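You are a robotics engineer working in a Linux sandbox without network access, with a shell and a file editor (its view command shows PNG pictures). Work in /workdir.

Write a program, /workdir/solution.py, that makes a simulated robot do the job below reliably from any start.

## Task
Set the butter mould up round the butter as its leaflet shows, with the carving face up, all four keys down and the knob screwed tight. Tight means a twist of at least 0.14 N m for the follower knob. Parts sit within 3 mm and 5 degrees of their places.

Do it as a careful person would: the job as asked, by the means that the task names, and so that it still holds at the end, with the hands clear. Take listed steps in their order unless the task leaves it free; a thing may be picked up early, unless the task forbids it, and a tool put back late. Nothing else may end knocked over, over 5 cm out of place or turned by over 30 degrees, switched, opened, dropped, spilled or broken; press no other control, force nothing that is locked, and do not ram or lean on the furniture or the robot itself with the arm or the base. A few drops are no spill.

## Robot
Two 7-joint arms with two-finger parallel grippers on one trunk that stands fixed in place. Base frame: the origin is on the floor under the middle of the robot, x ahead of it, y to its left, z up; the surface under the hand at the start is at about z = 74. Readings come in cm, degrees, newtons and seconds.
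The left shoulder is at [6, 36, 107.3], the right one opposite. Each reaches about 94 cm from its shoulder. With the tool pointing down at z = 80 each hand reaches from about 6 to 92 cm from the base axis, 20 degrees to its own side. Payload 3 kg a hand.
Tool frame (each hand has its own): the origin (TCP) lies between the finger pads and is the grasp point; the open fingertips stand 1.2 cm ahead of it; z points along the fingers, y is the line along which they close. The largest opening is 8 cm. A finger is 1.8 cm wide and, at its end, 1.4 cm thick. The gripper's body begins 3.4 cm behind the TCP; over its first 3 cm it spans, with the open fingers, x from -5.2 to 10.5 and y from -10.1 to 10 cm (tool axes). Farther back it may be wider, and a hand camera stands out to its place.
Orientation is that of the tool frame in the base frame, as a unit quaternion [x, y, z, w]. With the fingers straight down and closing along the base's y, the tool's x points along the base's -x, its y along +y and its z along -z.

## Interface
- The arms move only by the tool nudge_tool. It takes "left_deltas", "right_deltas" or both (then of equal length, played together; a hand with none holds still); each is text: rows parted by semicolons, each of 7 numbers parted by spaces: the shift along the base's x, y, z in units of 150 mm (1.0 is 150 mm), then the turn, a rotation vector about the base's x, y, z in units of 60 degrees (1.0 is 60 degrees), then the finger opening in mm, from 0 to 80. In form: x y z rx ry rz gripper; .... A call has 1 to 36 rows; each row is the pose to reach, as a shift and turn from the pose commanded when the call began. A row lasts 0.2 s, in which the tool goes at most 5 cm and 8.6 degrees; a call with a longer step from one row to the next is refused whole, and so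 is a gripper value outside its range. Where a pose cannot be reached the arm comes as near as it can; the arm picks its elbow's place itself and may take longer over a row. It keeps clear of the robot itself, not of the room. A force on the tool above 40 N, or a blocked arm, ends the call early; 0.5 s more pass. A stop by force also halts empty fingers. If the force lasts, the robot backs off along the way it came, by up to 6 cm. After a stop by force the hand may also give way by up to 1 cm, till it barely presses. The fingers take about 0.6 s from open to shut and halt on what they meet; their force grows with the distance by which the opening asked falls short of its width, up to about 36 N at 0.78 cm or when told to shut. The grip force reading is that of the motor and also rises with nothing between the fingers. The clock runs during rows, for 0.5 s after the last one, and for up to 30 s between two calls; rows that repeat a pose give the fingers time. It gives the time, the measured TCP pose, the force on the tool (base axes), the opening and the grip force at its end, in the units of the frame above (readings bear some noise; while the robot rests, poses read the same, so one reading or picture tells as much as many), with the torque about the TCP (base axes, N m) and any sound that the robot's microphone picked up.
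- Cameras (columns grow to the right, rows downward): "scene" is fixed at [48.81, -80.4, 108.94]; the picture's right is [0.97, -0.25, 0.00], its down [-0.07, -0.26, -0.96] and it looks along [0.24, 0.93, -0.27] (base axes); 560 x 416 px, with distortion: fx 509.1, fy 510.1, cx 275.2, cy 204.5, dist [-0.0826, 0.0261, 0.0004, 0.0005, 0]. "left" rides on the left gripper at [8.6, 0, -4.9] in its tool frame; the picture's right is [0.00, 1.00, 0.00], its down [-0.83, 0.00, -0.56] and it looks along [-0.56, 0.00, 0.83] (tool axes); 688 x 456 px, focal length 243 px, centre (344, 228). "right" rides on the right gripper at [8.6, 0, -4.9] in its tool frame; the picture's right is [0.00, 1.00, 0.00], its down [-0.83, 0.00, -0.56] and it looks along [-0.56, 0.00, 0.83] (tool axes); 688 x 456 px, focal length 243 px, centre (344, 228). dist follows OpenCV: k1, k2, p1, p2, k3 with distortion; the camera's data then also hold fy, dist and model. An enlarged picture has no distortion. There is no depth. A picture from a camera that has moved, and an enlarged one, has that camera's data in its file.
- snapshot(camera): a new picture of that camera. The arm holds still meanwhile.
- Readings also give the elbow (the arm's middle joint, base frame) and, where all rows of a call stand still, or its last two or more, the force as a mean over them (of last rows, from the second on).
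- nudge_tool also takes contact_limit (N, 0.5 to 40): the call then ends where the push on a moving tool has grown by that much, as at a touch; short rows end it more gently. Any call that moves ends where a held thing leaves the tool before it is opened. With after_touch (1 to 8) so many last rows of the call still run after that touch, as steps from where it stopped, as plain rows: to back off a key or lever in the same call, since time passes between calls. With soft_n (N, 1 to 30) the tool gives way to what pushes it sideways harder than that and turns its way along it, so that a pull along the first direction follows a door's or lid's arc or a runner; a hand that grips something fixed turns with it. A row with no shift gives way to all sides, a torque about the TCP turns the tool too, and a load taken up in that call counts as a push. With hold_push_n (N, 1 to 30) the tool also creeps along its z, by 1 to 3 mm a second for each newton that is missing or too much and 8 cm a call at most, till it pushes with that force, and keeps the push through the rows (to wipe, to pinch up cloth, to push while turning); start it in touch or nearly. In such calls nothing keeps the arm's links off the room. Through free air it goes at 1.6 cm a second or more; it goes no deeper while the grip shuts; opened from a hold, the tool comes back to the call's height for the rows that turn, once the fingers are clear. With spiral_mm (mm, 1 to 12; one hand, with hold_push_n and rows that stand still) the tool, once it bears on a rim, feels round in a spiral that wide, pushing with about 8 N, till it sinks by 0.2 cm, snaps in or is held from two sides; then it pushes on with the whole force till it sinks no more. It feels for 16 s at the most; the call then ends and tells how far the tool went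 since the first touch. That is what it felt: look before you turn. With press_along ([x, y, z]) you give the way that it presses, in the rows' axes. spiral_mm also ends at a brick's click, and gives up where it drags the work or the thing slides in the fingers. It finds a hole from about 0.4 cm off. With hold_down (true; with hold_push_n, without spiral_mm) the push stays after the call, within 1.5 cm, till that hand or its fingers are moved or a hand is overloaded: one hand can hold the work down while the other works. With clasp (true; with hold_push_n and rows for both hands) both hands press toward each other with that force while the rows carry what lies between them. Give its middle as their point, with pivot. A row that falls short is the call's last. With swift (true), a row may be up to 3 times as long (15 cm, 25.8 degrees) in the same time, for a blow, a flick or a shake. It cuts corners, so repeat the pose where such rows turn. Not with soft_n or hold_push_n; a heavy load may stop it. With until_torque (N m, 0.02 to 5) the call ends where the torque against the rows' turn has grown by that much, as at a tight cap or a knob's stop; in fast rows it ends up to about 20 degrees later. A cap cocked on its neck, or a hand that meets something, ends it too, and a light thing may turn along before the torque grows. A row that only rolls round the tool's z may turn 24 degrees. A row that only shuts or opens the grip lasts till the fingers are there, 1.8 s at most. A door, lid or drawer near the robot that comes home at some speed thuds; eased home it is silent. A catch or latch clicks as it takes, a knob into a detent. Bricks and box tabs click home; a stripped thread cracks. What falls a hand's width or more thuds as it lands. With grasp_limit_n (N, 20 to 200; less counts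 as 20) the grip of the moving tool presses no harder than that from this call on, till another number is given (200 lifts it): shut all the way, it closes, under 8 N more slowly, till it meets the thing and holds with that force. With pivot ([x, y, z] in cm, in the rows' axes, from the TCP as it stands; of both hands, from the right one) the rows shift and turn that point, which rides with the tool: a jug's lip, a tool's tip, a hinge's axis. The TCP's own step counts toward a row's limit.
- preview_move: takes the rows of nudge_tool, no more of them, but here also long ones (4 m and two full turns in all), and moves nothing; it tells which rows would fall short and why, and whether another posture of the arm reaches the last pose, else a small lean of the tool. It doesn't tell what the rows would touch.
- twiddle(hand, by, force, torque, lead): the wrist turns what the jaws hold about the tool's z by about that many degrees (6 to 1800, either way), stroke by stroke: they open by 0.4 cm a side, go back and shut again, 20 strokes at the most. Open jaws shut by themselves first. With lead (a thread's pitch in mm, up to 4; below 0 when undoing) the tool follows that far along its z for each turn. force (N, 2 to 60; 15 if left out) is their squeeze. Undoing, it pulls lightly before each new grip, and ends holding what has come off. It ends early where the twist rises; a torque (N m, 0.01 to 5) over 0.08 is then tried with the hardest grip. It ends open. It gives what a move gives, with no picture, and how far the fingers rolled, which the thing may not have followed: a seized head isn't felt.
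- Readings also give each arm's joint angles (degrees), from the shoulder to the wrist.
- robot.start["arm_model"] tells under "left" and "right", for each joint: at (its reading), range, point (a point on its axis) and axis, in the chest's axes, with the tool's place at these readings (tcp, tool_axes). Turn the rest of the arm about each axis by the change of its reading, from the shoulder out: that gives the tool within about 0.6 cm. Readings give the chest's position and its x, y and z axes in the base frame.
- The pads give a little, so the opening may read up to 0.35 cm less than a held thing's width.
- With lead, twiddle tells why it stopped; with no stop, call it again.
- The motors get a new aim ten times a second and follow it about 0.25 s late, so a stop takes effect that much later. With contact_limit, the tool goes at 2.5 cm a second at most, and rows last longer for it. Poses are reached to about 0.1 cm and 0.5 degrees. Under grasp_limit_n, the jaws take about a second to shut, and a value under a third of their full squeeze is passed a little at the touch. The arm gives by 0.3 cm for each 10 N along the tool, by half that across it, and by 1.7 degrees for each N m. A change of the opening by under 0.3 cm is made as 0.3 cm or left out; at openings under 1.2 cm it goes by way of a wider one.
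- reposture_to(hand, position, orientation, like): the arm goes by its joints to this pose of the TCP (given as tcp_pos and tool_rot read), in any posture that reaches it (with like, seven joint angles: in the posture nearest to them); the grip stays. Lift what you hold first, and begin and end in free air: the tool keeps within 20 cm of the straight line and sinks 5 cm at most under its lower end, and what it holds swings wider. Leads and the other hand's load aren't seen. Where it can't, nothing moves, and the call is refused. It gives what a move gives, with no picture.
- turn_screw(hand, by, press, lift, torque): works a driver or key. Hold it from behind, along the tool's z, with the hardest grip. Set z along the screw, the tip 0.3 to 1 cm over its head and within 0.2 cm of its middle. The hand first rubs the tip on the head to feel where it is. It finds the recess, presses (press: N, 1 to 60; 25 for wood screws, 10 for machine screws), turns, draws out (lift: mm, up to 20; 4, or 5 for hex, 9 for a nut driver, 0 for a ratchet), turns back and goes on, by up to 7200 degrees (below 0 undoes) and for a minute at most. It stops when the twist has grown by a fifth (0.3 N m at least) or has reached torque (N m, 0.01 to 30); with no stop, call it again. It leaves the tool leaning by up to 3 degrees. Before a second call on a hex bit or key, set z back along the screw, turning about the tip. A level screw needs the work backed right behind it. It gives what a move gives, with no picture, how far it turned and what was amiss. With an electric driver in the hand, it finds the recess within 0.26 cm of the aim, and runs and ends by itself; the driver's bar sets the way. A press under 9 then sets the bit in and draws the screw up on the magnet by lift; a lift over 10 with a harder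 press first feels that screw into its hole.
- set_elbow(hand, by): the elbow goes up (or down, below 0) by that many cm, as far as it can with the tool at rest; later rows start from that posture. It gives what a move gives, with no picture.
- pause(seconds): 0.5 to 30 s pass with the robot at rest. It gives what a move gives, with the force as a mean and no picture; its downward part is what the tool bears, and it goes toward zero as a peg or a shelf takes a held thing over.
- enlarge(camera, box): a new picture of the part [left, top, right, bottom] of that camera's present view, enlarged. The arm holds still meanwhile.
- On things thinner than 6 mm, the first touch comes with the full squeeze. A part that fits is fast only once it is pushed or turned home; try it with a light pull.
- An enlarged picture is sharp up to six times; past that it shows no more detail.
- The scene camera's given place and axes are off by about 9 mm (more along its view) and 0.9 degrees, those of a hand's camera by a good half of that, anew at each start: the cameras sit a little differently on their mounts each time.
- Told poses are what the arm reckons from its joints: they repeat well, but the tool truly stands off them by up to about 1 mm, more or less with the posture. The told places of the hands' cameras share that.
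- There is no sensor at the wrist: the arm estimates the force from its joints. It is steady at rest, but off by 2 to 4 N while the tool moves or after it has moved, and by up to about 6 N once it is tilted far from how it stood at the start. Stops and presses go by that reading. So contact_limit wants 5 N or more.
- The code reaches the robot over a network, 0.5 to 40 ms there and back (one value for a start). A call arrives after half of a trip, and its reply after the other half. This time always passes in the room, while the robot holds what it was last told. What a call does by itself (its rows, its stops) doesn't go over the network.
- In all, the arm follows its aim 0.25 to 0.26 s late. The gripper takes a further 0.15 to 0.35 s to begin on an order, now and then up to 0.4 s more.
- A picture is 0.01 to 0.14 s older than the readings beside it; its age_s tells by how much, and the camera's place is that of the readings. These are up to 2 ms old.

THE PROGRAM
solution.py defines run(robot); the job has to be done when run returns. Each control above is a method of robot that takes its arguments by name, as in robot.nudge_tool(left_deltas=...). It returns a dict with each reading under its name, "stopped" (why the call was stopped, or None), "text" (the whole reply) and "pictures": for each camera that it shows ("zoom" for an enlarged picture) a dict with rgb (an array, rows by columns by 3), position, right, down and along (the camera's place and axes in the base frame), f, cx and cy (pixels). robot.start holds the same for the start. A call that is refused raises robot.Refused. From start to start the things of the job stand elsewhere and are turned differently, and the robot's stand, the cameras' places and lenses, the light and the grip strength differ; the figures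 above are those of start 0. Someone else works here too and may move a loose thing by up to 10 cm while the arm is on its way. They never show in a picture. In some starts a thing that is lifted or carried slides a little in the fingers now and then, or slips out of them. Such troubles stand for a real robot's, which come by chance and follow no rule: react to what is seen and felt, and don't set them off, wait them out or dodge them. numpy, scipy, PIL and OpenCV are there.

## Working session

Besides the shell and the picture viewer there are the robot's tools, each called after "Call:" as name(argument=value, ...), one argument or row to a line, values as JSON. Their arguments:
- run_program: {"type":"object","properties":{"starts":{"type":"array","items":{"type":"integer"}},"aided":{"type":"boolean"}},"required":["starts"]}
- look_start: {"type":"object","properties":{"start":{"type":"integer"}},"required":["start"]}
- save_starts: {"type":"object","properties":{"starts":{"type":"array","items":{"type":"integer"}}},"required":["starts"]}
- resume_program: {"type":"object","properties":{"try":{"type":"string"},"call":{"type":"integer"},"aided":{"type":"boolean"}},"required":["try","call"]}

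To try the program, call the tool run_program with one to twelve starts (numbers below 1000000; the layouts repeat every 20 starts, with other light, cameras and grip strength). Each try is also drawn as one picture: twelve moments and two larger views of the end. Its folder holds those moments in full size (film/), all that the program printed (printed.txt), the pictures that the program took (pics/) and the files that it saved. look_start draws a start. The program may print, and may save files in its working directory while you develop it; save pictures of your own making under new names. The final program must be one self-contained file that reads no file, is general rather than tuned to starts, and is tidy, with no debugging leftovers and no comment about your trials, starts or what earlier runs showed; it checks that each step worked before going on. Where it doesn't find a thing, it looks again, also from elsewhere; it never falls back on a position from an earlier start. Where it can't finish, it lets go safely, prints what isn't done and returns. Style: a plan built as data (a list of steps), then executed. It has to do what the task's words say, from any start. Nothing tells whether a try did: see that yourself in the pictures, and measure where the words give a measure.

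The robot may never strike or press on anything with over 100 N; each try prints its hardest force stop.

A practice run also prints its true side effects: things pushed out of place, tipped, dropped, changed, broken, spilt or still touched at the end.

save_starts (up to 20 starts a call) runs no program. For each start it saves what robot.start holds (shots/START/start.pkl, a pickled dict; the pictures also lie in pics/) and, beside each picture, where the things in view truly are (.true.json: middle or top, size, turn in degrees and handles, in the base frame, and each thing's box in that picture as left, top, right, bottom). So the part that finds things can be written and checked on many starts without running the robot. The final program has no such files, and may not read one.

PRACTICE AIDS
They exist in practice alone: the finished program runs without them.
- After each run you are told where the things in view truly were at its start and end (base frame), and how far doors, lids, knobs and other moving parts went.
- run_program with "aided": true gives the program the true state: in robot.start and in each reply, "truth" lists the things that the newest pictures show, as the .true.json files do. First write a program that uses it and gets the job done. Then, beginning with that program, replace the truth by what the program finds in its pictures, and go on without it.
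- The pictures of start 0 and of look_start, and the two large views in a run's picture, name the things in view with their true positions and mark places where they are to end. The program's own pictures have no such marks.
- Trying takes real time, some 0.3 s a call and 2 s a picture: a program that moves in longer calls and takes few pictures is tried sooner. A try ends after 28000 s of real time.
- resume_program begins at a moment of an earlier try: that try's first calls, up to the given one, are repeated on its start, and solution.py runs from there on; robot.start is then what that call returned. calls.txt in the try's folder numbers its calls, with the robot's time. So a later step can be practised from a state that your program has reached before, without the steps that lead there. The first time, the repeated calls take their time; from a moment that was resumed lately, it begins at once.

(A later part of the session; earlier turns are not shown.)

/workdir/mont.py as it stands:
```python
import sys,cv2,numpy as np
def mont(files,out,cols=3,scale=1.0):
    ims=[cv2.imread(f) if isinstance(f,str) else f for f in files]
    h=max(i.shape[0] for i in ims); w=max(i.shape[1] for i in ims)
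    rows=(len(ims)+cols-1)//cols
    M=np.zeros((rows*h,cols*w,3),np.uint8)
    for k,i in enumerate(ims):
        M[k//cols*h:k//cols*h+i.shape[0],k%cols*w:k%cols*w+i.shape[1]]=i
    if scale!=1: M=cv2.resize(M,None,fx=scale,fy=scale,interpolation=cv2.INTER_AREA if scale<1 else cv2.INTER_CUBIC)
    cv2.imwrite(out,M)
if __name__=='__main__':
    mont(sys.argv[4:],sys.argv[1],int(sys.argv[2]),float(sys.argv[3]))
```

```bash
cd /workdir; cat src/e_grasp.py src/f_bench.py
```

```text
# ---------------------------------------------------------------- choosing grasps

ROUND = circle(1, 0, 12)[:6]

# Where a part can be pinched: the TCP's deepest place, the closing axis, the width and a cost.
# It is fitted with one of the first sort; those of the second only serve to pick it up when it lies otherwise.
PINCHES = {
    "end": ([((0, 0, 6.5), X, 1.8, 0)],
            [((0, 0, 2.4), Y, 6.0, 0), ((0, 0, 3.7), Z, 7.4, 2), ((0, 0, 1.8), X, 1.8, 1)]),
    "side": ([((x, 0, 5.55), Y, 1.4, abs(x)) for x in (0, -2, 2)],
             [((x, 0, 3.2), Z, 6.4, abs(x) / 4) for x in (0, -4.5, 4.5)] + [((x, 0, 1.0), Y, 1.4, 1) for x in (-3, 3)]),
    "key": ([((0, 0, 4.45), X, 2.2, 0), ((0, 0, 4.45), Y, 0.8, 2)],
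            [((0, 0, 1.6), X, 0.8, 0), ((0, 0, 1.6), Y, 0.8, 0)]),
    "plate": ([((x, 0, 1.68), Y, 5.8, abs(x) / 2) for x in np.arange(-4.0, 4.1)],
              [((x, 0, 0.55), Y, 5.8, abs(x) / 4) for x in (0, -3, 3, -5.7, 5.7)] + [((x, 0, 0.6), Z, 1.2, 0) for x in (-3, 3)]),
    "butter": ([((x, 0, 2.6), Y, 5.4, 2 * abs(x)) for x in (0, -1, 1)],
               [((0, 0, 2.1), Z, 4.2, 0), ((0, 0, 1.6), Y, 5.4, 0)]),
    "follower": ([((x, 0, 2.5), Y, 2.2, abs(x)) for x in (0, -2, 2)],
                 [((x, 0, 0.6), Y, 5.8, 0) for x in (0, -3, 3)]),
    "knob": ([((0, 0, 3.3), across, 3.6, 0) for across in ROUND],
             [((0, 0, 0.6), across, 2.4, 0) for across in ROUND]),
}
HALF_TURN = [flat(0, 0, 0, yaw) for yaw in (0, 180)]
SYMMETRIES = {kind: HALF_TURN for kind in PINCHES}
SYMMETRIES["knob"] = [flat(0, 0, 0, yaw) for yaw in range(0, 360, 30)]
APPROACH = 4.5


class Grasp:
    """The tool's pose in a part's frame. The roll is a slant of the pads that lasts only till the part comes free."""

    def __init__(self, T, width, cost, roll=0.0, opening=None):
        self.T, self.width, self.cost, self.roll, self.opening = T, width, cost, roll, opening

    def tool(self, part_pose):
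        return part_pose @ self.T @ pose(R=rot(X, self.roll))


def grasps(kind, for_fitting):
    pitches = range(-180, 180, 15) if not for_fitting else (0,) if kind == "knob" else range(-30, 31, 10)
    backs = (0, 0.12) if kind == "plate" and for_fitting else (0, 0.5, 0.95)
    for point, across, width, cost in PINCHES[kind][0 if for_fitting else 1]:
        along = Y if across is Z else -Z
        for closing, pitch, back in itertools.product((across, -across), pitches, backs):
            R = np.c_[np.cross(closing, along), closing, along] @ rot(Y, pitch)
            yield Grasp(backed(pose(point, R), back), width, cost + 2 * back + for_fitting * abs(pitch) / 8)


def room_for(tool, gap, obstacles):
    """The gap between the gripper and the obstacles or the table; its body needs more than its fingers."""
    hand = gripper(tool, gap)
    return min(min(lowest(some) - TABLE, clearance(some, obstacles, 1.0)) - more for some, more in ((hand[:2], 0), (hand[2:], 0.3)))


def opening_for(grasp, part_pose, part, obstacles):
    """The widest of a few openings with which the hand can come in, or None."""
    tool = grasp.tool(part_pose)
    if clearance(gripper(grasp.T, grasp.width + 0.3), [(part.shape, np.eye(4))], 1.0) < 0.1:
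        return None
    for spare in (2.4, 1.5, 0.8):
        opening = min(8.0, grasp.width + spare + 2.5 * np.sin(np.radians(abs(grasp.roll))))
        if all(room_for(backed(tool, by), opening, obstacles + [(part.shape, part_pose)]) > 0.15 for by in (0, 1.5, APPROACH)):
            return opening
    return None


class Target:
    """A part's place on its base, and the stations (shifts from that place) through which it goes home."""

    def __init__(self, base, place, stations):
        self.base, self.place, self.stations = base, place, stations

    def pose(self, shift=(0, 0, 0)):
        return self.base.T @ shifted(self.place, shift)

    def turned_for(self, hand, part, grasp, obstacles, room=0.1):
        """This target with the part turned so that the hand can fit it with that grasp, or None."""
        options = []
        for symmetry in SYMMETRIES[part.kind]:
            target = Target(self.base, self.place @ symmetry, self.stations)
            tools = [target.pose(shift) @ grasp.T for shift in [(0, 0, 0), 12 * Z] + self.stations[:-1]]
            if all(hand.reaches(tool) for tool in tools):
                camera_outside = size((apply(tools[0], LENS[:3, 3]) - self.base.p)[:2])
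                options.append((abs(hand.posture(tools[0])[3] + 45) / 100 - camera_outside / 4, tools, target))
        for _, tools, target in sorted(options, key=lambda option: option[0]):
            if all(room_for(tool, grasp.width + 0.6, obstacles) > room for tool in tools):
                return target
        return None


def pads_meet(grasp, part):
    """Whether both pads get a bearing on the part."""
    spots = [[(0, s * (grasp.width / 2 - 0.3), z) for z in (0, 0.4, 0.75)] for s in (1, -1)]
    return bool(np.all(part.shape.distance(apply(grasp.tool(np.eye(4)), spots)).min(1) < 0.02))


def picks(hands, part, obstacles, choices, wanted):
    """Yields each hand and grasp that can take the part where it lies and is wanted, the best first."""
    options, unwanted = [], set()
    for grasp, roll in itertools.product(choices, (0, -6, 6, -12, 12, -19, 19, -27, 27)):
        slanted = Grasp(grasp.T, grasp.width, grasp.cost + abs(roll) / 3, roll)
        tool = slanted.tool(part.T)
        lean = np.degrees(np.arccos(np.clip(-tool[2, 2], -1, 1)))
        if lean < 62 and pads_meet(slanted, part):
            options += [(slanted.cost + lean / 20 + size(part.p - hand.shoulder) / 5, hand, grasp, slanted) for hand in hands]
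    for _, hand, grasp, slanted in sorted(options, key=lambda option: option[0]):
        tool = slanted.tool(part.T)
        if (hand, grasp) not in unwanted and hand.reaches(tool) and hand.reaches(shifted(tool, 10 * Z)):
            slanted.opening = opening_for(slanted, part.T, part, obstacles)
            if slanted.opening and wanted(hand, slanted):
                yield hand, slanted
            elif slanted.opening:
                unwanted.add((hand, grasp))


def spot_for(hand, part, hold, obstacles):
    """A pose on the bare table in front of the robot at which the hand can lay the part down, or None."""
    rests = [R @ S[:3, :3] for R, _ in KINDS[part.kind].rests for S in SYMMETRIES[part.kind]]
    rests = sorted(rests, key=lambda R: (R @ hold[:3, :3].T)[2, 2])[:3] + [DOWN @ hold[:3, :3]]
    spots = [(x, y, TABLE) for x in range(44, 70, 4) for y in range(-40, 41, 4)]
    spots.sort(key=lambda spot: size(np.subtract(spot[:2], (50, 16 * hand.side))))
    for rest, spot in itertools.product(rests, spots):
        for yaw in range(0, 360, 45):
            T = resting(part.shape, rot(Z, yaw) @ rest, np.array(spot))
            tool = T @ inv(hold)
            if lowest(gripper(tool, hand.width + 1)) < TABLE + 0.1:
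                break
            if (hand.reaches(tool, 3) and hand.reaches(shifted(tool, 12 * Z), 3) and clearance([(part.shape, T)], obstacles, 5) > 4
                    and clearance(gripper(tool, 8), obstacles) > 1):
                return T
    return None


def meeting_pose(giver, given, taker, taken):
    """A pose in mid-air at which both hands can hold the part, each coming from its own side; or None."""
    apart = unit((taken.T - given.T)[:3, 2]) * giver.side
    mean = (taken.T + given.T)[:3, 2]
    down = square_to(mean + 0.01 * given.T[:3, 0], apart)
    for lean in (20, 0, 40, 60, 90, 120, 150, 180, 210, 240, 270, 300, 330):
        for yaw in (0, -20, 20):
            R = rot(Z, yaw) @ rot(Y, -lean) @ DOWN @ np.array([np.cross(apart, down), apart, down])
            T = pose(np.array([58, 0, TABLE + 27]) - R @ taken.T[:3, 3], R)
            tools = ((giver, T @ given.T), (taker, T @ taken.T), (taker, backed(T @ taken.T, 10)))
            if all(hand.reaches(tool) and tool[2, 2] < 0.1 for hand, tool in tools):
                return T
    return None


def hands_apart(one, other):
    """Whether two grippers keep clear of each other; their bodies need more room than their fingers."""
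    return clearance(one[2:], other[2:], 1.0) > 0.8 and clearance(one, other, 0.4) > 0.3


def handover(giver, given, taker, part, target, obstacles):
    """The taker's grasp and the meeting pose for passing the part on so that it can be fitted, or None."""
    for taken in sorted(grasps(part.kind, True), key=lambda grasp: grasp.cost):
        taken.opening = min(8.0, taken.width + 1.8)
        moments = ((given.width, taken.opening, 0), (given.width, taken.opening, 3), (given.width, taken.width, 0),
                   (given.width + 1.0, taken.width, 0))
        if (taken.T[:3, 2] @ given.T[:3, 2] < 0.3 and pads_meet(taken, part)
                and all(hands_apart(gripper(given.T, a), gripper(backed(taken.T, back), b)) for a, b, back in moments)):
            meeting = meeting_pose(giver, given, taker, taken)
            if meeting is not None and target.turned_for(taker, part, taken, obstacles):
                return taken, meeting
    return None


# ---------------------------------------------------------------- keeping track of things

SURE = 0.68
WORK_AREA = np.array([66.0, 0.0, TABLE])


class Bench:
    """The two hands, and all that is known of the things on the table."""

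    def __init__(self, robot):
        readings = dict(robot.start)
        self.hands = [Hand(robot, name, readings) for name in ("left", "right")]
        self.things = []

    def other(self, hand):
        return self.hands[hand is self.hands[0]]

    def all(self, kind):
        return [t for t in self.things if t.kind == kind]

    def besides(self, thing):
        return [t for t in self.things if t is not thing and t not in thing.riders]

    def carrier(self, part):
        return next((t for t in self.things if part in t.riders), None)

    def loosen(self, part):
        if self.carrier(part):
            self.carrier(part).riders.remove(part)

    # ------------------------------------------------ getting about

    def travel(self, hand, T):
        """Goes to T by way of a level above everything on the table, with the other hand out of the way."""
        self.park(self.other(hand))
        self.cross(hand, T)

    def cross(self, hand, T):
        tops = [apply(t.T, t.shape.corners)[:, 2].max() for t in self.things if t.kind != "leaflet" and t is not hand.held]
        hang = max(P[2, 3] - lowest(hand.bodies(P)) for P in [hand.aim] + hand.way(hand.aim, T))
        level = max(tops + [TABLE + 10]) + 2.0 + hang
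        start, end = [shifted(P, max(0.0, level - P[2, 3]) * Z) for P in (hand.aim, T)]
        hand.go(start, end, pace=3.0 if hand.held else 4.0)
        if end[2, 3] > T[2, 3] and hand.feel(T):
            raise Trouble(f"the {hand.name} hand met something on its way down")

    def park(self, hand):
        place = tool_at((52, 44 * hand.side, TABLE + 32))
        if size(step_between(hand.aim, place)) > 2:
            self.cross(hand, place)

    def view(self, hand, *things):
        points = np.vstack([t.centre + corners(*[t.shape.radius * 0.7 + 1.5] * 3) for t in things]) if things else None
        return hand.view(self.other(hand), points)

    def look_at(self, point, distance, turn=0, slant=22, hand=None):
        """Brings a camera to where it sees the point, turned that far from the line from its shoulder."""
        hand = hand or min(self.hands, key=lambda h: (h.held is not None, size(point - h.shoulder)))
        out = (point - hand.shoulder) * [1, 1, 0]
        heading = np.degrees(np.arctan2(out[1], out[0])) - turn * hand.side
        changes = itertools.product(range(-16, 60, 2), (0, 6, 12, 18), (0, 30, -30, 60))
        tools = (viewpoint(point - short * unit(out), distance, heading - more * hand.side, slant - steeper)
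                 for short, steeper, more in sorted(changes, key=lambda change: np.abs(change) @ [1, 0.5, 0.2]))
        tool = next((T for T in tools if hand.reaches(T, 2.0)), None)
        if tool is None:
            raise Trouble("no camera can be brought there")
        hand.open_if_empty()
        self.travel(hand, tool)
        return hand

    # ------------------------------------------------ finding

    def overviews(self, turn=0):
        views = []
        for hand in self.hands:
            hand.open_if_empty()
            self.cross(hand, viewpoint(WORK_AREA + 27 * hand.side * Y, 46, -turn * hand.side, 10 if turn == 0 else 22))
        for hand in self.hands:
            views.append(self.view(hand))
        return views

    def best_in(self, views, kind, others, middle=None, reach=(32, 36)):
        """The likeliest thing of that kind in any of the views, and how sure it is."""
        found = [(0.0, None)]
        for view in views:
            around = middle if middle is not None else np.r_[WORK_AREA[0] + 22 * (kind == "leaflet"), 0.6 * view.eye[1]]
            results = search(view, kind, around, reach, others)
            if kind == "rack":
                results = [(settle([view], rack, others), rack) for _, bare in results[:2] for rack in filled_racks(bare)]
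            found += results
        return max(found, key=lambda result: result[0])

    def survey(self):
        """Finds everything, and works out how the hands' cameras truly sit."""
        missing = ["rack", "sole", "board", "leaflet", "plate", "butter", "follower", "knob"]
        for turn in (0, 40, -40):
            views = self.overviews(turn)
            for kind in list(missing):
                sureness, thing = self.best_in(views, kind, self.things)
                if sureness > (0.5 if kind in FITTINGS else SURE):
                    self.things += [thing] + thing.riders
                    missing.remove(kind)
            if set(missing) <= {"board", "leaflet"}:
                break
        else:
            raise Trouble("not found: " + ", ".join(missing))
        views = [view for hand, overview in zip(self.hands, views) for view in self.calibrate(hand, overview)]
        for thing in self.things:
            if not self.carrier(thing):
                refine(views, thing, self.things)

    def calibrate(self, hand, overview):
        sole, views = self.all("sole")[0], [overview]
        for _ in range(3):
            for turn, slant in ((0, 25), (80, 30), (170, 12)):
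                views.append(self.view(self.look_at(sole.centre, 27, turn, slant, hand)))
            priors = {t: on_table(t, 1.0) for t in self.things if t.kind in FITTINGS[:3]}
            fit(views, priors, self.things, (1.2, 0.8) + COARSE, calibrate=True)
            if all(share_found(*fit([v], {t: Prior(t.T, 1e-3, 1e-3) for t in priors}, self.things, (0.1,)).values()) > 0.55
                   for v in views[-3:]):
                return views
            hand.mount.error, views = np.zeros(6), []
            for thing in priors:
                self.relocate(thing)
        raise Trouble(f"the {hand.name} camera's pictures do not agree")

    def confirm(self, view, thing, earlier=()):
        """Refits a thing near where it was, along with earlier views of it; returns whether it is still there."""
        carrier = self.carrier(thing) or thing
        before = carrier.T
        prior = on_table(carrier, 0.5) if carrier.kind in FITTINGS else Prior(before, 0.5, 4.0)
        support = fit([view], {carrier: prior}, self.things, (0.5, 0.3) + FINE[1:])
        there = share_found(*support.values()) > 0.55 and (thing is carrier or support[thing][0] > 0.45 * support[thing][1])
        if not there or earlier:
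            there = there and (not earlier or size(step_between(before, carrier.T) / np.repeat([0.5, 5.0], 3)) < 1)
            carrier.move_to(before)
        if there and earlier:
            fit([view] + list(earlier), {carrier: prior}, self.things)
        return there

    def examine(self, thing, turns=(0, 90)):
        """Looks closely at a thing from two sides; returns those views if it is there."""
        views = [self.view(self.look_at(thing.centre, 16 + thing.shape.radius, turn, 28), thing) for turn in turns]
        before = thing.T
        if refine(views, thing, self.things) > SURE:
            return views
        thing.move_to(before)
        return None

    def relocate(self, thing):
        """Looks for a thing that is not where it was: first near there, then all over the table."""
        carrier = self.carrier(thing)
        if carrier:
            self.relocate(carrier)
            if self.confirm(self.view(self.look_at(thing.centre, 24), thing), thing):
                return []
            self.loosen(thing)
        others, last = self.besides(thing), thing.centre
        for near, turn in ((True, 0), (True, 90), (False, 0), (True, 170), (False, 40)):
            if near:
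                views = [self.view(self.look_at(last * [1, 1, 0] + TABLE * Z, 22 + thing.shape.radius, turn, 12))]
                sureness, found = self.best_in(views, thing.kind, others, last, (16, 16))
            else:
                sureness, found = self.best_in(self.overviews(turn), thing.kind, others)
            if sureness > 0.55:
                thing.move_to(min((found.T @ S for S in HALF_TURN), key=lambda T: size(step_between(T, thing.T)[3:])))
                views = self.examine(thing, (turn, turn + 90 if turn < 90 else turn - 90))
                if views:
                    return views
        raise Trouble(f"the {thing.kind} cannot be found")


def filled_racks(bare):
    """The rack with its parts in their slots, both ways round."""
    for S in HALF_TURN:
        rack = Thing("rack", bare.T @ S)
        rack.riders = [Thing(kind, rack.T @ slot) for kind, slots in RACK_SLOTS.items() for slot in slots]
        yield rack
```

```bash
cd /workdir; cat src/g_job.py src/h_run.py dev/hooks.py dev/resume.py dev/lg.sh dev/show.py
```

```text
# ---------------------------------------------------------------- the job

# The stations through which each part goes home, as shifts from its place; y counts outward.
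STATIONS = {"end": [(0, 0, 4.0), (0, 0, 1.5), (0, 0, -0.12)],
            "plate": [(0, 0, 9.0), (0, 0, 7.2), (0, 0, 0.8), (0, 0, -0.08)],
            "butter": [(0, 0, 7.5), (0, 0, 1.0), (0, 0, 0)],
            "side": [(0, 4.8, 8.0), (0, 4.8, 1.0), (0, 4.2, 0.08), (0, -0.1, 0.08)],
            "key": [(0, 0, 6.0), (0, 0, 3.3), (0, 0, -0.15)],
            "follower": [(0, 0, 4.0), (0, 0, 1.8), (0, 0, -0.05)],
            "knob": [(0, 0, 3.5), (0, 0, 1.3), (0, 0, 0)]}
REACH = 78.5
BUTTER_GRIP_N = 5.0
KNOB_TORQUE_NM = 0.22


class Job(Bench):
    def __init__(self, robot):
        super().__init__(robot)
        self.robot, self.fitted = robot, {}

    @property
    def sole(self):
        return self.all("sole")[0]

    def target(self, kind, number):
        place = PLACES[kind][number]
        stations = [np.multiply(shift, (1, np.sign(place[1, 3]), 1)) for shift in STATIONS[kind]]
        base = {"knob": ("follower", 0), "key": ("end", number // 2)}.get(kind)
        if base:
            return Target(self.fitted[base], inv(PLACES[base[0]][base[1]]) @ place, stations)
        return Target(self.sole, place, stations)

    # ------------------------------------------------ the sole

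    def overreach(self, T):
        """How far the farthest place on a sole at T lies beyond easy reach of the hand that serves it."""
        left, right = self.hands
        spots = [(left, p) for p in apply(T, np.r_[corners(7.9, 4.9, 0), corners(0, 8.5, 0)])] + [(right, T[:3, 3])]
        return max(size((p - hand.shoulder)[:2]) for hand, p in spots) - REACH

    def free_slide(self, obstacles):
        """The shortest slide of the sole into reach that keeps it off the obstacles, or None."""
        sole, options = self.sole, []
        room = min(0.6, clearance(bodies([sole]), obstacles) - 0.1)
        for direction in circle(1, 0, 72):
            slides = [d * direction for d in np.arange(1.0, 32.0)]
            ends = [i for i, slide in enumerate(slides) if self.overreach(shifted(sole.T, slide)) < -0.7]
            if ends:
                gaps = [clearance([(sole.shape, shifted(sole.T, slide))], obstacles, 4.0) for slide in slides[ends[0]::-2]]
                if min(gaps) > room:
                    options.append((ends[0] - 2 * gaps[0], slides[ends[0]]))
        return min(options, key=lambda option: option[0])[1] if options else None

    def bring_sole_near(self):
        """Slides the sole over the table, with two fingertips in its recess, until all its places are in reach."""
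        sole = self.sole
        for _ in range(4):
            if self.overreach(sole.T) < 0.5:
                return
            slide = self.free_slide(bodies(self.besides(sole)))
            if slide is None:
                slide = self.free_slide(bodies([t for t in self.besides(sole) if t.kind in FITTINGS]))
            if slide is None:
                raise Trouble("the sole is out of reach and hemmed in")
            way = slide @ sole.T[:3, :3]
            by_wall = way / max(abs(way[0]) / 4.3, abs(way[1]) / 1.9)
            presses = [(hand, pose(by_wall + 3.75 * Z, rot(Z, yaw) @ DOWN @ rot(Y, pitch)))
                       for pitch in (0, -15, 15, -30, 30) for yaw in (90, -90)
                       for hand in sorted(self.hands, key=lambda h: size(sole.p - h.shoulder))]
            hand, press = next(((h, P) for h, P in presses if h.reaches(sole.T @ P) and h.reaches(shifted(sole.T @ P, slide))), (None, None))
            if hand is None:
                raise Trouble("the sole is out of reach")
            hand.opening = 5.0
            self.travel(hand, shifted(sole.T @ press, 10 * Z))
            if self.confirm(self.view(hand), sole):
                hand.feel(shifted(sole.T @ press, 1.5 * Z), shifted(sole.T @ press, -0.1 * Z))
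                hand.follow(hand.way(hand.aim, shifted(hand.aim, slide + 0.6 * unit(slide)), 0.5), hold_push_n=13)
                hand.aim = hand.tool
                sole.move_to(shifted(sole.T, (hand.tool - sole.T @ press)[:3, 3] * [1, 1, 0] - 0.5 * unit(slide)))
                hand.go(shifted(hand.aim, 14 * Z))
                if settle([self.view(hand)], sole, self.things) > SURE:
                    continue
            self.relocate(sole)
        raise Trouble("the sole does not slide into reach")

    # ------------------------------------------------ picking up

    def choose_pick(self, part, target):
        obstacles = bodies(self.besides(part))
        if part.kind == "knob":
            level = square_to(np.cross(Z, part.T[:3, 2]) + 0.05 * part.T[:3, 0], part.T[:3, 2])
            part.T = pose(part.p, np.c_[level, np.cross(part.T[:3, 2], level), part.T[:3, 2]])
        fitting, others = list(grasps(part.kind, True)), list(grasps(part.kind, False))
        options = [picks(self.hands, part, obstacles, fitting, lambda hand, grasp: target.turned_for(hand, part, grasp, obstacles)),
                   picks(self.hands, part, obstacles, others, lambda hand, grasp: handover(hand, grasp, self.other(hand), part, target, obstacles)),
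                   picks(self.hands, part, obstacles, fitting + others, lambda hand, grasp: True)]
        if tilt_of(part.T) < 30 and part.kind in ("plate", "butter", "follower"):
            del options[1]
        for choice in itertools.chain(*options):
            return choice
        raise Trouble(f"the {part.kind} lies where no hand can take it")

    def come_over(self, part, target):
        """Brings a hand to just short of the part, looking at it on the way; returns the hand and its grasp."""
        views = [] if self.carrier(part) else self.examine(part) or self.relocate(part)
        for _ in range(6):
            hand, grasp = self.choose_pick(part, target)
            hand.opening = grasp.opening
            self.travel(hand, shifted(backed(grasp.tool(part.T), APPROACH), 7 * Z))
            if self.confirm(self.view(hand, part), part, views):
                if hand.feel(backed(grasp.tool(part.T), APPROACH)):
                    raise Trouble(f"something is in the way to the {part.kind}")
                if self.confirm(self.view(hand, part), part, views):
                    if hand.reaches(grasp.tool(part.T), -0.3) and opening_for(grasp, part.T, part, bodies(self.besides(part))):
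                        return hand, grasp
                    continue
            views = self.relocate(part)
        raise Trouble(f"no grasp on the {part.kind} holds up")

    def close_on(self, hand, part, grasp):
        """Goes in, shuts the fingers and checks that the part is between them."""
        tool = grasp.tool(part.T)
        if hand.feel(backed(tool, 2.5), tool) and size((hand.tool - tool)[:3, 3]) > 0.3:
            raise Trouble(f"the fingers met something at the {part.kind}")
        if part.kind == "butter":
            hand.grip_gently(grasp.width + 2.5 * np.sin(np.radians(abs(grasp.roll))), BUTTER_GRIP_N)
        else:
            hand.grip(0)
        if not -0.45 < hand.gap - grasp.width < 0.25 + abs(grasp.roll) / 25:
            raise Trouble(f"the fingers missed the {part.kind}")
        self.loosen(part)
        hand.held, hand.hold, hand.width = part, inv(hand.tool) @ part.T, grasp.width

    def pick(self, part, target):
        hand, grasp = self.come_over(part, target)
        self.close_on(hand, part, grasp)
        if hand.feel(shifted(hand.aim, 2.0 * Z), limit=18):
            raise Trouble(f"the {part.kind} does not come free")
        hand.go(shifted(hand.aim, 6.0 * Z), pace=2.0)
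        self.measure_hold(hand, self.view(hand, part), [inv(grasp.T), hand.hold])
        return hand

    def measure_hold(self, hand, view, guesses=()):
        """Sees how the part lies in the fingers, which it may have slid in or left."""
        part, tool, results = hand.held, hand.tool, []
        if hand.gap < hand.width - 0.7:
            raise Trouble(f"the {part.kind} has slipped out")
        if part.shape.weights[view.edge_points(part, self.things)].sum() < 25:
            return
        guesses = list(guesses) or [hand.hold]
        slid = [pose((x, 0, z), rot(Y, pitch)) @ guesses[0]
                for pitch in (0, -15, 15, -30, 30) for x, z in ((0, 0.6), (-0.8, 0), (0.8, 0))]
        for holds, tolerances in ((guesses, FINE), (slid, COARSE[1:])):
            for hold in holds:
                part.T = tool @ hold
                prior = Prior(part.T, (0.4, 0.15, 0.4), (8.0 if part.kind == "butter" else 1.5, 6.0, 2.0), tool[:3, :3])
                results.append((share_found(fit([view], {part: prior}, self.things, tolerances)[part]), part.T))
            share, T = max(results, key=lambda result: result[0])
            if share > 0.6:
                break
        if share < 0.35:
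            raise Trouble(f"the {part.kind} cannot be made out in the fingers")
        part.T, hand.hold = T, inv(tool) @ T

    def pass_on(self, giver, target):
        """Hands the part over, so that the other hand holds it as it has to be fitted; returns that hand, or None."""
        part, taker = giver.held, self.other(giver)
        given = Grasp(inv(giver.hold), giver.width, 0)
        plan = handover(giver, given, taker, part, target, bodies(self.besides(part)))
        if not plan:
            return None
        taken, meeting = plan
        self.travel(giver, meeting @ given.T)
        taker.opening = taken.opening
        self.cross(taker, backed(taken.tool(part.T), 10))
        self.measure_hold(giver, self.view(giver, part))
        if taker.feel(backed(taken.tool(part.T), APPROACH)) or not self.confirm(self.view(taker, part), part):
            raise Trouble(f"the {part.kind} is not where the {taker.name} hand expects it")
        giver.hold = inv(giver.tool) @ part.T
        self.close_on(taker, part, taken)
        giver.held = None
        giver.grip(giver.width + 1.0)
        giver.feel(backed(giver.aim, 4.0))
        giver.go(backed(giver.aim, 10.0))
        self.park(giver)
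        self.measure_hold(taker, self.view(taker, part), [inv(taken.T)])
        return taker

    def put_down(self, hand):
        """Lays the held part on a free spot of the table."""
        spot = spot_for(hand, hand.held, hand.hold, bodies(self.besides(hand.held)))
        if spot is None:
            raise Trouble(f"there is no room to lay the {hand.held.kind} down")
        tool = spot @ inv(hand.hold)
        self.travel(hand, shifted(tool, 1.5 * Z))
        hand.feel(shifted(tool, -0.3 * Z), limit=5, pace=0.15)
        self.let_go(hand)

    # ------------------------------------------------ fitting

    def measure(self, hand, target):
        """Sees the held part and its base in one picture, where enough of them shows."""
        view = self.view(hand, hand.held) if hand.held.shape.radius < 4 else self.view(hand)
        self.measure_hold(hand, view)
        if sum(t.shape.weights[view.edge_points(t, self.things)].sum() for t in [self.sole] + self.sole.riders) > 100:
            if not self.confirm(view, self.sole):
                raise Trouble("the mould is not where it was")
            if target.base is not self.sole:
                fit([view], {target.base: seated(target.base)}, self.things)

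    def advance(self, hand, target, here, there):
        """Takes the held part to the next station; where it lands on a rim it is drawn back and tried a little aside."""
        inward = unit(there - here)
        across = np.cross(X, inward)
        gently = dict(limit=6 if hand.held.kind in ("butter", "knob") else 9, pace=0.25 if there is target.stations[-1] else 0.5)
        for aside in (0 * X, 0 * X, 0.12 * across, -0.12 * across, 0.12 * X, -0.12 * X):
            hand.feel(*[target.pose(shift + aside) @ inv(hand.hold) for shift in (here, there)], **gently)
            self.measure(hand, target)
            reached = apply(inv(target.base.T), hand.held.p) - target.place[:3, 3]
            if min(there @ inward, 0) - reached @ inward < (0.16 if there is target.stations[-1] else 0.4):
                return
            hand.feel(target.pose(here) @ inv(hand.hold), limit=15)
            self.measure(hand, target)
        raise Trouble(f"the {hand.held.kind} does not go home")

    def bring_in(self, hand, target):
        """Takes the held part through its stations, correcting at each."""
        self.travel(hand, target.pose(target.stations[0]) @ inv(hand.hold))
        self.measure(hand, target)
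        stations = target.stations[:-1] if hand.held.kind == "knob" else target.stations
        for here, there in zip(stations, stations[1:]):
            self.advance(hand, target, here, there)

    def screw_down(self, hand, target):
        """Sets the knob on the follower's stud and turns it tight."""
        hand.feel(*[target.pose(shift) @ inv(hand.hold) for shift in target.stations[-2:]], limit=5, pace=0.12)
        knob, hand.held = hand.held, None
        for _ in range(6):
            reply = hand.take_in(self.robot.twiddle(hand=hand.name, by=1080, force=20, torque=KNOB_TORQUE_NM, lead=1.0))
            hand.aim, hand.opening = hand.tool, hand.gap
            log({k: v for k, v in reply.items() if not k.startswith(("left", "right", "chest", "text", "truth"))}, reply[hand.name + "_wrist_torque"])
            knob.T = hand.tool @ hand.hold
            if reply["stopped"] or reply["fingers rolled"] < 700:
                break

    def let_go(self, hand):
        hand.held = None
        hand.grip(hand.width + 0.9)
        hand.feel(backed(hand.aim, 2.5))
        hand.go(shifted(hand.aim, 4.0 * Z))

    def misfit(self, views, part, target):
        """How far a part is seen to lie from its place, as a share of what the job allows."""
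        goal = part.T = target.pose()
        support = fit(views, {part: Prior(goal, 0.3, 2.0)}, self.things)[part]
        off = step_between(goal, part.T)
        middle = size(part.centre - apply(goal, part.shape.centre))
        return max(middle / 0.3, size(off[3:]) / 5.0, 0.45 / max(share_found(support), 0.01))

    def take(self, part, target):
        """Gets the part into a hand that can fit it; returns that hand and the target as it suits the hand."""
        hand = next((hand for hand in self.hands if hand.held is part), None)
        for _ in range(5):
            hand = hand or self.pick(part, target)
            turned = target.turned_for(hand, part, Grasp(inv(hand.hold), hand.width, 0), bodies(self.besides(part)), -0.2)
            if turned and hand.hold[2, 2] < (-0.99 if part.kind == "knob" else -0.7):
                return hand, turned
            hand = self.pass_on(hand, target) or self.put_down(hand)
        raise Trouble(f"the {part.kind} cannot be brought to its place")

    def fit_part(self, kind, number):
        part = self.fitted.get((kind, number)) or self.next_part(kind)
        target = self.target(kind, number)
        hand, turned = self.take(part, target)
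        self.bring_in(hand, turned)
        if kind == "knob":
            self.screw_down(hand, turned)
        self.let_go(hand)
        view = self.view(hand, part)
        self.confirm(view, self.sole)
        if self.misfit([view], part, target) > 0.9:
            raise Trouble(f"the {kind} is not in its place")
        if kind in RACK_SLOTS:
            part.T = target.pose()
            fit([view], {part: seated(part)}, self.things)
        self.sole.riders.append(part)
        self.fitted[kind, number] = part

    def next_part(self, kind):
        """A part of that kind that is not fitted yet, a loose one first."""
        spare = [t for t in self.all(kind) if t not in self.fitted.values()]
        return min(spare, key=lambda t: self.carrier(t) is not None)


PLAN = [("survey",), ("bring_sole_near",),
        ("fit_part", "end", 0), ("fit_part", "end", 1),
        ("fit_part", "plate", 0),
        ("fit_part", "butter", 0),
        ("fit_part", "side", 0), ("fit_part", "side", 1),
        ("fit_part", "key", 0), ("fit_part", "key", 1), ("fit_part", "key", 2), ("fit_part", "key", 3),
        ("fit_part", "follower", 0),
        ("fit_part", "knob", 0)]


def run(robot):
    job = Job(robot)
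    for action, *details in PLAN:
        getattr(job, action)(*details)
    for hand in job.hands:
        job.park(hand)

# ======== dev hooks
import pickle, time, functools, traceback, copy
np.set_printoptions(precision=2,suppress=True,linewidth=200)
KIND={'mould sole':'sole','mould end':'end','mould side':'side','mould key':'key','carved print plate':'plate','butter block':'butter','mould follower':'follower','follower knob':'knob','mould rack':'rack','mould parts board':'board','mould leaflet':'leaflet'}
_f=open('log.txt','w'); _p=open('log.pkl','wb'); G={'job':None,'n':0,'depth':0,'calls':0,'truth':None,'view':None}
def log(*a): print(' '*G['depth'],*a,file=_f,flush=True)
def fmt(a):
    if isinstance(a,Thing): return '%s@%s/%.0f/t%.0f'%(a.kind,a.centre,yaw_of(a.T),tilt_of(a.T))
    if isinstance(a,Hand): return a.name
    if isinstance(a,Grasp): return 'G(p%s z%s y%s w%.1f r%d o%s)'%(a.T[:3,3],a.T[:3,2],a.T[:3,1],a.width,a.roll,a.opening)
    if isinstance(a,View): return 'v%d'%a.n
    if isinstance(a,(float,np.floating)): return '%.2f'%a
    if isinstance(a,np.ndarray): return str(a[:3,3] if a.shape==(4,4) else a)
    if isinstance(a,(list,tuple)): return '['+','.join(map(fmt,a[:3]))+']'
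    if isinstance(a,(str,int,bool,np.bool_)) or a is None: return str(a)
    return '.'
def trace(cls,name,pre=False,post=None):
    f=getattr(cls,name)
    @functools.wraps(f)
    def g(self,*a,**k):
        if pre: log('>',name,*map(fmt,a),'call',G['calls'],'t',G['job'].hands[0].readings['t']); G['depth']+=1
        t0=time.process_time()
        try: r=f(self,*a,**k)
        except Trouble as e:
            if not getattr(e,'seen',0): log('!!',name,e); e.seen=1
            raise
        finally: G['depth']-=pre
        dt=time.process_time()-t0
        if post: log(name,post(self,a,r),'(%.0fs)'%dt if dt>3 else '')
        return r
    setattr(cls,name,g)
def vs_truth(t):
    c=[np.array(x['centre']) for x in (G['truth'] or []) if KIND.get(x['name'])==t.kind]
    return 'true%+s'%(min(c,key=lambda q:size(q-t.centre))-t.centre) if c else ''
_fit=fit
def fit(views,priors,others=(),*a,**k):
    before={t:t.T for t in priors}; r=_fit(views,priors,others,*a,**k); G['support']=r; G['step']={t:step_between(before[t],t.T) for t in priors}; return r
def sup(): return ' '.join('%s %.0f/%.0f'%(t.kind[:3],*s) for t,s in G['support'].items() if s[1]>0)
def flush_view():
    if G['view']:
        d=G['view']; d['after']=[(t.kind,t.T) for t in G['job'].things]; pickle.dump(d,_p); _p.flush(); G['view']=None
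_view=Hand.view
def view(self,other,points=None):
    flush_view(); aim=self.aim; v=_view(self,other,points); G['aimerr']=step_between(aim,self.aim); v.n=G['n']; G['n']+=1
    G['view']=dict(tag=v.n,hand=self.name,told=v.told,f=v.f,middle=v.middle,rgb=cv2.imencode('.png',v.rgb)[1],tool=self.tool,gap=self.gap,otool=other.tool,ogap=other.gap,mount=self.mount.error.copy(),before=[(t.kind,t.T) for t in G['job'].things],truth=G['truth'],held=self.held and G['job'].things.index(self.held))
    return v
Hand.view=view
_take=Hand.take_in
def take_in(self,reply):
    if not reply: return _take(self,reply)
    flush_view(); r=_take(self,reply); n=self.name
    extra=[l.replace('the force on the tool changed by as much as was asked','touch').split('; the commanded')[0][:200] for l in r['text'].split('\n') if not l.startswith(('left_','right_','t:','chest','left joints','right joints'))]
    if extra or G.get('verbose'): log('   *',n,self.tool[:3,3],'F',r[n+'_ft_force'],'gap',self.gap,r[n+'_grip_force'],extra)
    return r
Hand.take_in=take_in
class Spy:
    def __init__(s,r): s.r=r; s.start=r.start; s.Refused=r.Refused
    def __getattr__(s,name):
        def call(**k):
            G['calls']+=1; r=getattr(s.r,name)(**k)
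            if r.get('truth'): G['truth']=r['truth']
            return r
        return call
_init=Job.__init__
def init(self,robot): G['job']=self; _init(self,robot)
Job.__init__=init
for n in('fit_part','survey','bring_sole_near','relocate','pass_on','put_down','screw_down','recover','inspect'):
    if hasattr(Job,n): trace(Job,n,True)
trace(Job,'best_in',post=lambda s,a,r:'%s %.2f %s'%(a[1],r[0],fmt(r[1])))
trace(Job,'calibrate',post=lambda s,a,r:'%s %s %s'%(a[0].name,a[0].mount.error,sup()))
trace(Job,'confirm',post=lambda s,a,r:'%s %s %s step%s %s %s'%(fmt(a[0]),r,fmt(a[1]),list(G['step'].values())[0],sup(),vs_truth(a[1])))
trace(Job,'measure_hold',post=lambda s,a,r:'%s tcp%s lean%s %s %s'%(fmt(a[1]),inv(a[0].hold)[:3,3],inv(a[0].hold)[:3,2],sup(),vs_truth(a[0].held)))
trace(Job,'measure',post=lambda s,a,r:'off%s F%s ae%s'%(step_between(a[1].place,inv(a[1].base.T)@a[0].held.T),a[0].force,G['aimerr'][:3]))
trace(Job,'choose_pick',post=lambda s,a,r:'%s %s J%s'%(fmt(a[0]),fmt(r),np.array(r[0].posture(r[1].tool(a[0].T)))))
trace(Job,'examine',post=lambda s,a,r:'%s %s %s %s'%(fmt(r),fmt(a[0]),sup(),vs_truth(a[0])))
trace(Job,'free_slide',post=lambda s,a,r:fmt(r))
trace(Job,'misfit',post=lambda s,a,r:'%s %.2f %s %s %s'%(fmt(a[0]),r,list(G['step'].values())[0],sup(),vs_truth(a[1])))
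trace(Hand,'grip',post=lambda s,a,r:'%s %.2f gap %.2f N %.1f'%(s.name,s.opening,s.gap,s.readings[s.name+'_grip_force']))
_run=run
def run(robot):
    try: _run(Spy(robot))
    except Exception as e:
        log(traceback.format_exc()); print('EXC',repr(e)[:200])
    flush_view(); log('end, calls',G['calls'],'cpu %.0f'%time.process_time())
# usage: resume.py RUN VIEW  -> v/res.py (append after hooks): state after that view
exec(open('/workdir/dev/vt.py').read())
import base64,re
run,n=sys.argv[1],int(sys.argv[2]); vs=load_run(run); start=int(re.search(r'start(\d+)',glob.glob('/workdir/runs/%s*'%run)[0]).group(1))
mounts={v.log['hand']:v.mount.error for k,v in sorted(vs.items()) if k<=n}
st=Fake(start%20).start
d=dict(things=vs[n].log['after'],mounts=mounts,start={k:st[k] for k in('arm_model','chest position','chest axes')},pics={h:{k:(v if k!='rgb' else None) for k,v in st['pictures'][h].items()} for h in('left','right')})
open('/workdir/v/res.py','w').write('''
import base64
_S=pickle.loads(base64.b64decode(%r))
def survey(self):
    self.things=[Thing(k,T) for k,T in _S['things']]
    for h in self.hands: h.mount.error=_S['mounts'][h.name]
    for k,Ps in PLACES.items():
        for i,P in enumerate(Ps):
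            for t in self.all(k):
                if size(t.p-(self.sole.T@P)[:3,3])<0.6: self.fitted[k,i]=t; self.sole.riders.append(t); PLAN.remove(('fit_part',k,i))
    r=self.all('rack')[0]
    r.riders=[t for k,Ps in RACK_SLOTS.items() for P in Ps for t in self.all(k) if size(t.p-(r.T@P)[:3,3])<0.6]
Job.survey=survey
_run2=run
def run(robot):
    robot.start.update(_S['start']); robot.start['pictures']={h:dict(p,rgb=np.zeros((456,688,3))) for h,p in _S['pics'].items()}
    _run2(robot)
'''%base64.b64encode(pickle.dumps(d)))
#!/bin/bash
# usage: lg.sh RUN 'from pattern' [maxlines]
f=$(ls -d /workdir/runs/$1*/log.txt|head -1)
awk -v p="$2" 'index($0,p){s=1} s' $f | grep -v '^  File\|^    [a-z_]*[=(.: ].*[)a-z]$\|^ *[~^]*$' | sed -E 's/ +/ /g; s/\[ /[/g; s/ \]/]/g; s/0\.( |\])/0\1/g; s/([ \[-])0\./\1./g' | cut -c1-${W:-200} | head -${3:-70}
# usage: show.py RUN n[b|r][:x0,y0,x1,y1] ...  -> v/show.png  (b: before, r: raw)
exec(open('/workdir/dev/vt.py').read())
import re
specs=[re.match(r'(\d+)([br]?)(?::(.*))?',a).groups() for a in sys.argv[2:]]
vs=load_run(sys.argv[1],[int(s[0]) for s in specs]); ims=[]
for n,m,box_ in specs:
    v=vs[int(n)]; th=[] if m=='r' else v.before if m=='b' else v.after
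    sc=1
    if box_: b=[int(x) for x in box_.split(',')]; sc=min(688/(b[2]-b[0]),456/(b[3]-b[1]))
    im=draw(v,th,sc)
    if box_: im=im[int(b[1]*sc):int(b[3]*sc),int(b[0]*sc):int(b[2]*sc)]
    c=np.zeros((456,688,3),np.uint8); im=im[:456,:688]; c[:im.shape[0],:im.shape[1]]=im
    cv2.putText(c,n+m,(5,20),0,0.7,(0,255,255),2); ims.append(c)
while len(ims)%2 and len(ims)>1: ims.append(0*ims[0])
cv2.imwrite('/workdir/v/show.png',np.vstack([np.hstack(ims[i:i+2]) for i in range(0,len(ims),2)]))
```

```bash
cd /workdir; ls runs | tail -5; ls runs/017*; cat runs/017*/printed.txt | tail -30; dev/lg.sh 017 'fit_part' 60; ls v | head -50; cat dev/vt.py
```

```text
013_start3
014_start13
015_start0
016_start13
017_start13
calls.txt
film
film.png
log.pkl
log.txt
pics
printed.txt
solution.py
EXC Trouble('the knob is not in its place')
 > fit_part knob 0 call 0 t 578.1
 examine [v0,v1] knob@[44.8 22.44 75.75]/171/t75 kno 112/137 
 choose_pick knob@[44.8 22.44 75.75]/171/t75 [right,G(p[0 .48 .73] z[0 -.97 -.26] y[1. 0 0] w2.4 r0 o4.8)] J[60.95 .02 38.99 -25.01] 
 confirm v2 True knob@[44.75 22.37 75.67]/171/t75 step[-.04 -.06 -.09 .08 -1.04 -.06] kno 188/239 
 confirm v3 True knob@[44.75 22.39 75.7]/170/t75 step[-.01 .02 .01 .21 -.74 -.44] kno 175/240 
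 grip right .00 gap 2.24 N 39.3 
 measure_hold v4 tcp[0 .41 .86] lean[.01 -.97 -.23] kno 48/62 
 > pass_on right . call 18 t 615.0
 measure_hold v5 tcp[.03 .32 .87] lean[0 -.96 -.28] kno 48/58 
 confirm v6 True knob@[58.21 -.67 99.93]/179/t35 step[.13 .41 .08 .46 .2 -.08] kno 47/49 
 grip left .00 gap 3.36 N 40.0 
 grip right 3.40 gap 3.40 N .1 
 measure_hold v7 tcp[-.02 -.05 3.86] lean[-0 .01 -1.] kno 43/47 
 measure_hold v8 tcp[-.01 -.05 3.86] lean[-0 .01 -1.] kno 43/48 
 confirm v8 True sole@[63.05 7.35 75.43]/177/t0 step[.17 .08 .02 .05 -.05 .1] sol 0/4 end 66/87 end 21/26 sid 41/55 sid 66/75 key 43/50 key 3/3 key 27/27 fol 27/107 
 measure off[.13 -.08 3.54 .16 -.41 .52] F[1. .3 0] ae[.03 -.01 .05] 
 measure_hold v9 tcp[-.02 -.05 3.86] lean[-0 .01 -1.] kno 39/47 
 confirm v9 True sole@[63.03 7.37 75.45]/177/t0 step[-.01 .02 .01 .01 -.02 .09] sol 0/5 end 53/73 end 26/31 sid 48/64 sid 41/50 key 45/52 key 22/22 fol 55/98 
 measure off[-.02 -.03 1.22 .02 .03 -.07] F[.4 -.6 0] ae[-.03 .03 -.06] 
 > screw_down left . call 35 t 645.1
 * left [63.05 7.23 89.14] F [1.8, -1.0, 1.0] gap 3.36 39.8 ['stopped in row 8 (left hand): touch']
 * left [63.12 7.35 88.92] F [.7, -.8, -1.4] gap 5.28 .1 ['fingers rolled: 1080.0', 'strokes: 7']
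 {'stopped': None, 't': 713.9, 'fingers rolled': 1080.0, 'strokes': 7, 'pictures': {}} [.06, -.01, .01]
 * left [63.11 7.46 88.89] F [1.5, -.2, -.1] gap 5.24 .1 ['fingers rolled: 852.0', 'strokes: 7', 'stopped: the twist at the wrist rose to the torque asked for']
 {'stopped': 'the twist at the wrist rose to the torque asked for', 't': 786.8, 'fingers rolled': 852.0, 'strokes': 7, 'pictures': {}} [.07, .09, .0]
 grip left 4.50 gap 4.54 N .0 
 confirm v10 False sole@[63.03 7.37 75.45]/177/t0 step[.21 .12 .17 -.03 .12 .14] sol 17/52 end 64/104 sid 33/71 sid 23/64 key 23/33 key 24/30 fol 14/63 
 misfit [v10] 1.53 [.03 .26 .38 .15 .11 .01] kno 46/52 
 !! fit_part the knob is not in its place
 Traceback (most recent call last):
<run_path>.Trouble: the knob is not in its place
 end, calls 42 cpu 7
a.png
a.txt
a0.png
a10.png
o.png
res.py
show.png
import sys,pickle,time,glob
sys.path.insert(0,'/workdir')
for f in sorted(glob.glob('/workdir/src/[a-g]_*.py')): exec(compile(open(f).read(),f,'exec'))
from mont import mont
np.set_printoptions(precision=3,suppress=True,linewidth=170)
KIND={'mould sole':'sole','mould end':'end','mould side':'side','mould key':'key','carved print plate':'plate','butter block':'butter','mould follower':'follower','follower knob':'knob','mould rack':'rack','mould parts board':'board','mould leaflet':'leaflet'}
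TR=pickle.load(open('/workdir/truths.pkl','rb'))
def true_things(lst):
    out=[]
    for t in lst:
        if t['name'] in KIND:
            c=t['centre']; out.append(Thing(KIND[t['name']],flat(c[0],c[1],c[2]-t['size'][2]/2,t['yaw'])))
            out[-1].tilt=t['tilt']
    return out
def draw(v,things,scale=1,others=(),gain=1.0):
    im=cv2.resize(np.clip(255*(v.rgb[...,::-1]/255.)**(1/gain),0,255).astype(np.uint8),None,fx=scale,fy=scale,interpolation=cv2.INTER_CUBIC)
    for t in things:
        i=v.edge_points(t,list(things)+list(others))
        for p in v.project(apply(t.T,t.shape.points[i])):
            q=(p+0.5)*scale-0.5
            cv2.circle(im,(int(q[0]*16),int(q[1]*16)),14,(0,255,0),-1,cv2.LINE_AA,4)
    return im
def load_views(path,mounts):
    out=[]
    for l in pickle.load(open(path,'rb')):
        h=l['cam']
        if h=='scene': continue
        v=View(l['pic'],mounts[h],fingers(pose(*l['poses'][h]),l['gaps'][h])); v.tag=l['tag']; v.hand=h; v.log=l; out.append(v)
    return out

def start_views(s):
    d=pickle.load(open(f'/workdir/shots/{s}/start.pkl','rb'))
    return [View(d['pictures'][h],Mount(),fingers(pose(d[h+'_tcp_pos'],Rotation.from_quat(d[h+'_tool_rot']).as_matrix()),8)) for h in('left','right')]

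def load_log(path,mounts=None):
    mounts=mounts or {'left':Mount(),'right':Mount()}
    out=[]
    for l in pickle.load(open(path,'rb')):
        T=l['told']; pic=dict(right=T[:3,0],down=T[:3,1],along=T[:3,2],position=T[:3,3],f=l['f'],cx=l['middle'][0]+0.5,cy=l['middle'][1]+0.5,rgb=l['rgb'])
        v=View(pic,mounts[l['hand']],fingers(l['tool'],l['gap'])+gripper(l['otool'],l['ogap'])); v.tag=l['tag']; v.hand=l['hand']; v.log=l; out.append(v)
    return out

def load_run(run,which=None):
    """views of a dev run: v.before / v.after are lists of Things"""
    path=glob.glob('/workdir/runs/%s*/log.pkl'%run)[0]; out={}
    with open(path,'rb') as f:
        while True:
            try: l=pickle.load(f)
            except EOFError: break
            if which is not None and l['tag'] not in which: continue
            T=l['told']; m=Mount(); m.error=l['mount']
            pic=dict(right=T[:3,0],down=T[:3,1],along=T[:3,2],position=T[:3,3],f=l['f'],cx=l['middle'][0]+0.5,cy=l['middle'][1]+0.5,rgb=cv2.imdecode(l['rgb'],1))
            v=View(pic,m,fingers(l['tool'],l['gap'])+gripper(l['otool'],l['ogap'])); v.log=l; v.n=l['tag']
            v.before=[Thing(k,T) for k,T in l['before']]; v.after=[Thing(k,T) for k,T in l['after']]; out[l['tag']]=v
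    return out

class Fake:
    def __init__(s,n=0): s.start=pickle.load(open(f'/workdir/shots/{n}/start.pkl','rb'))
def job_from(things,n=0):
    j=Job(Fake(n)); j.things=things; return j
```

View /workdir/start0/pics/000_scene.png

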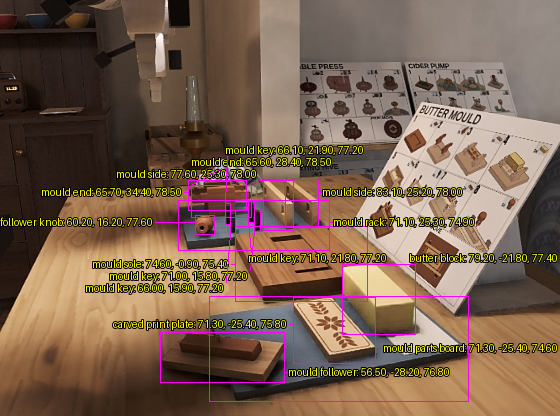

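```bash
cd /workdir; ls runs/017_start13/film; tail -12 runs/017_start13/calls.txt | cut -c1-220; python3 dev/show.py 017 9 10b 10 10r; python3 - <<'E'
import pickle
TR=pickle.load(open('truths.pkl','rb'))
print(type(TR), TR[0][0] if isinstance(TR,(list,dict)) else '')
E
```

```text
00_578s.png
01_578s.png
02_611s.png
03_611s.png
04_643s.png
05_643s.png
06_714s.png
07_714s.png
08_787s.png
09_787s.png
10_791s.png
11_791s.png
344 640.2 s enlarge
345 642.9 s nudge_tool
346 642.9 s enlarge
347 645.1 s nudge_tool
348 645.2 s enlarge
349 647.9 s nudge_tool
350 713.9 s twiddle
351 786.8 s twiddle
352 787.9 s nudge_tool
353 789.6 s nudge_tool
354 790.5 s nudge_tool
355 790.5 s enlarge
<class 'dict'> {'name': 'mould sole', 'centre': [74.6, -0.9, 75.4], 'size': [24.0, 18.4, 2.8], 'yaw': -90.0, 'tilt': 0, 'foot_top_z': [74.0, 76.8], 'box': [235, 226, 367, 301]}
```

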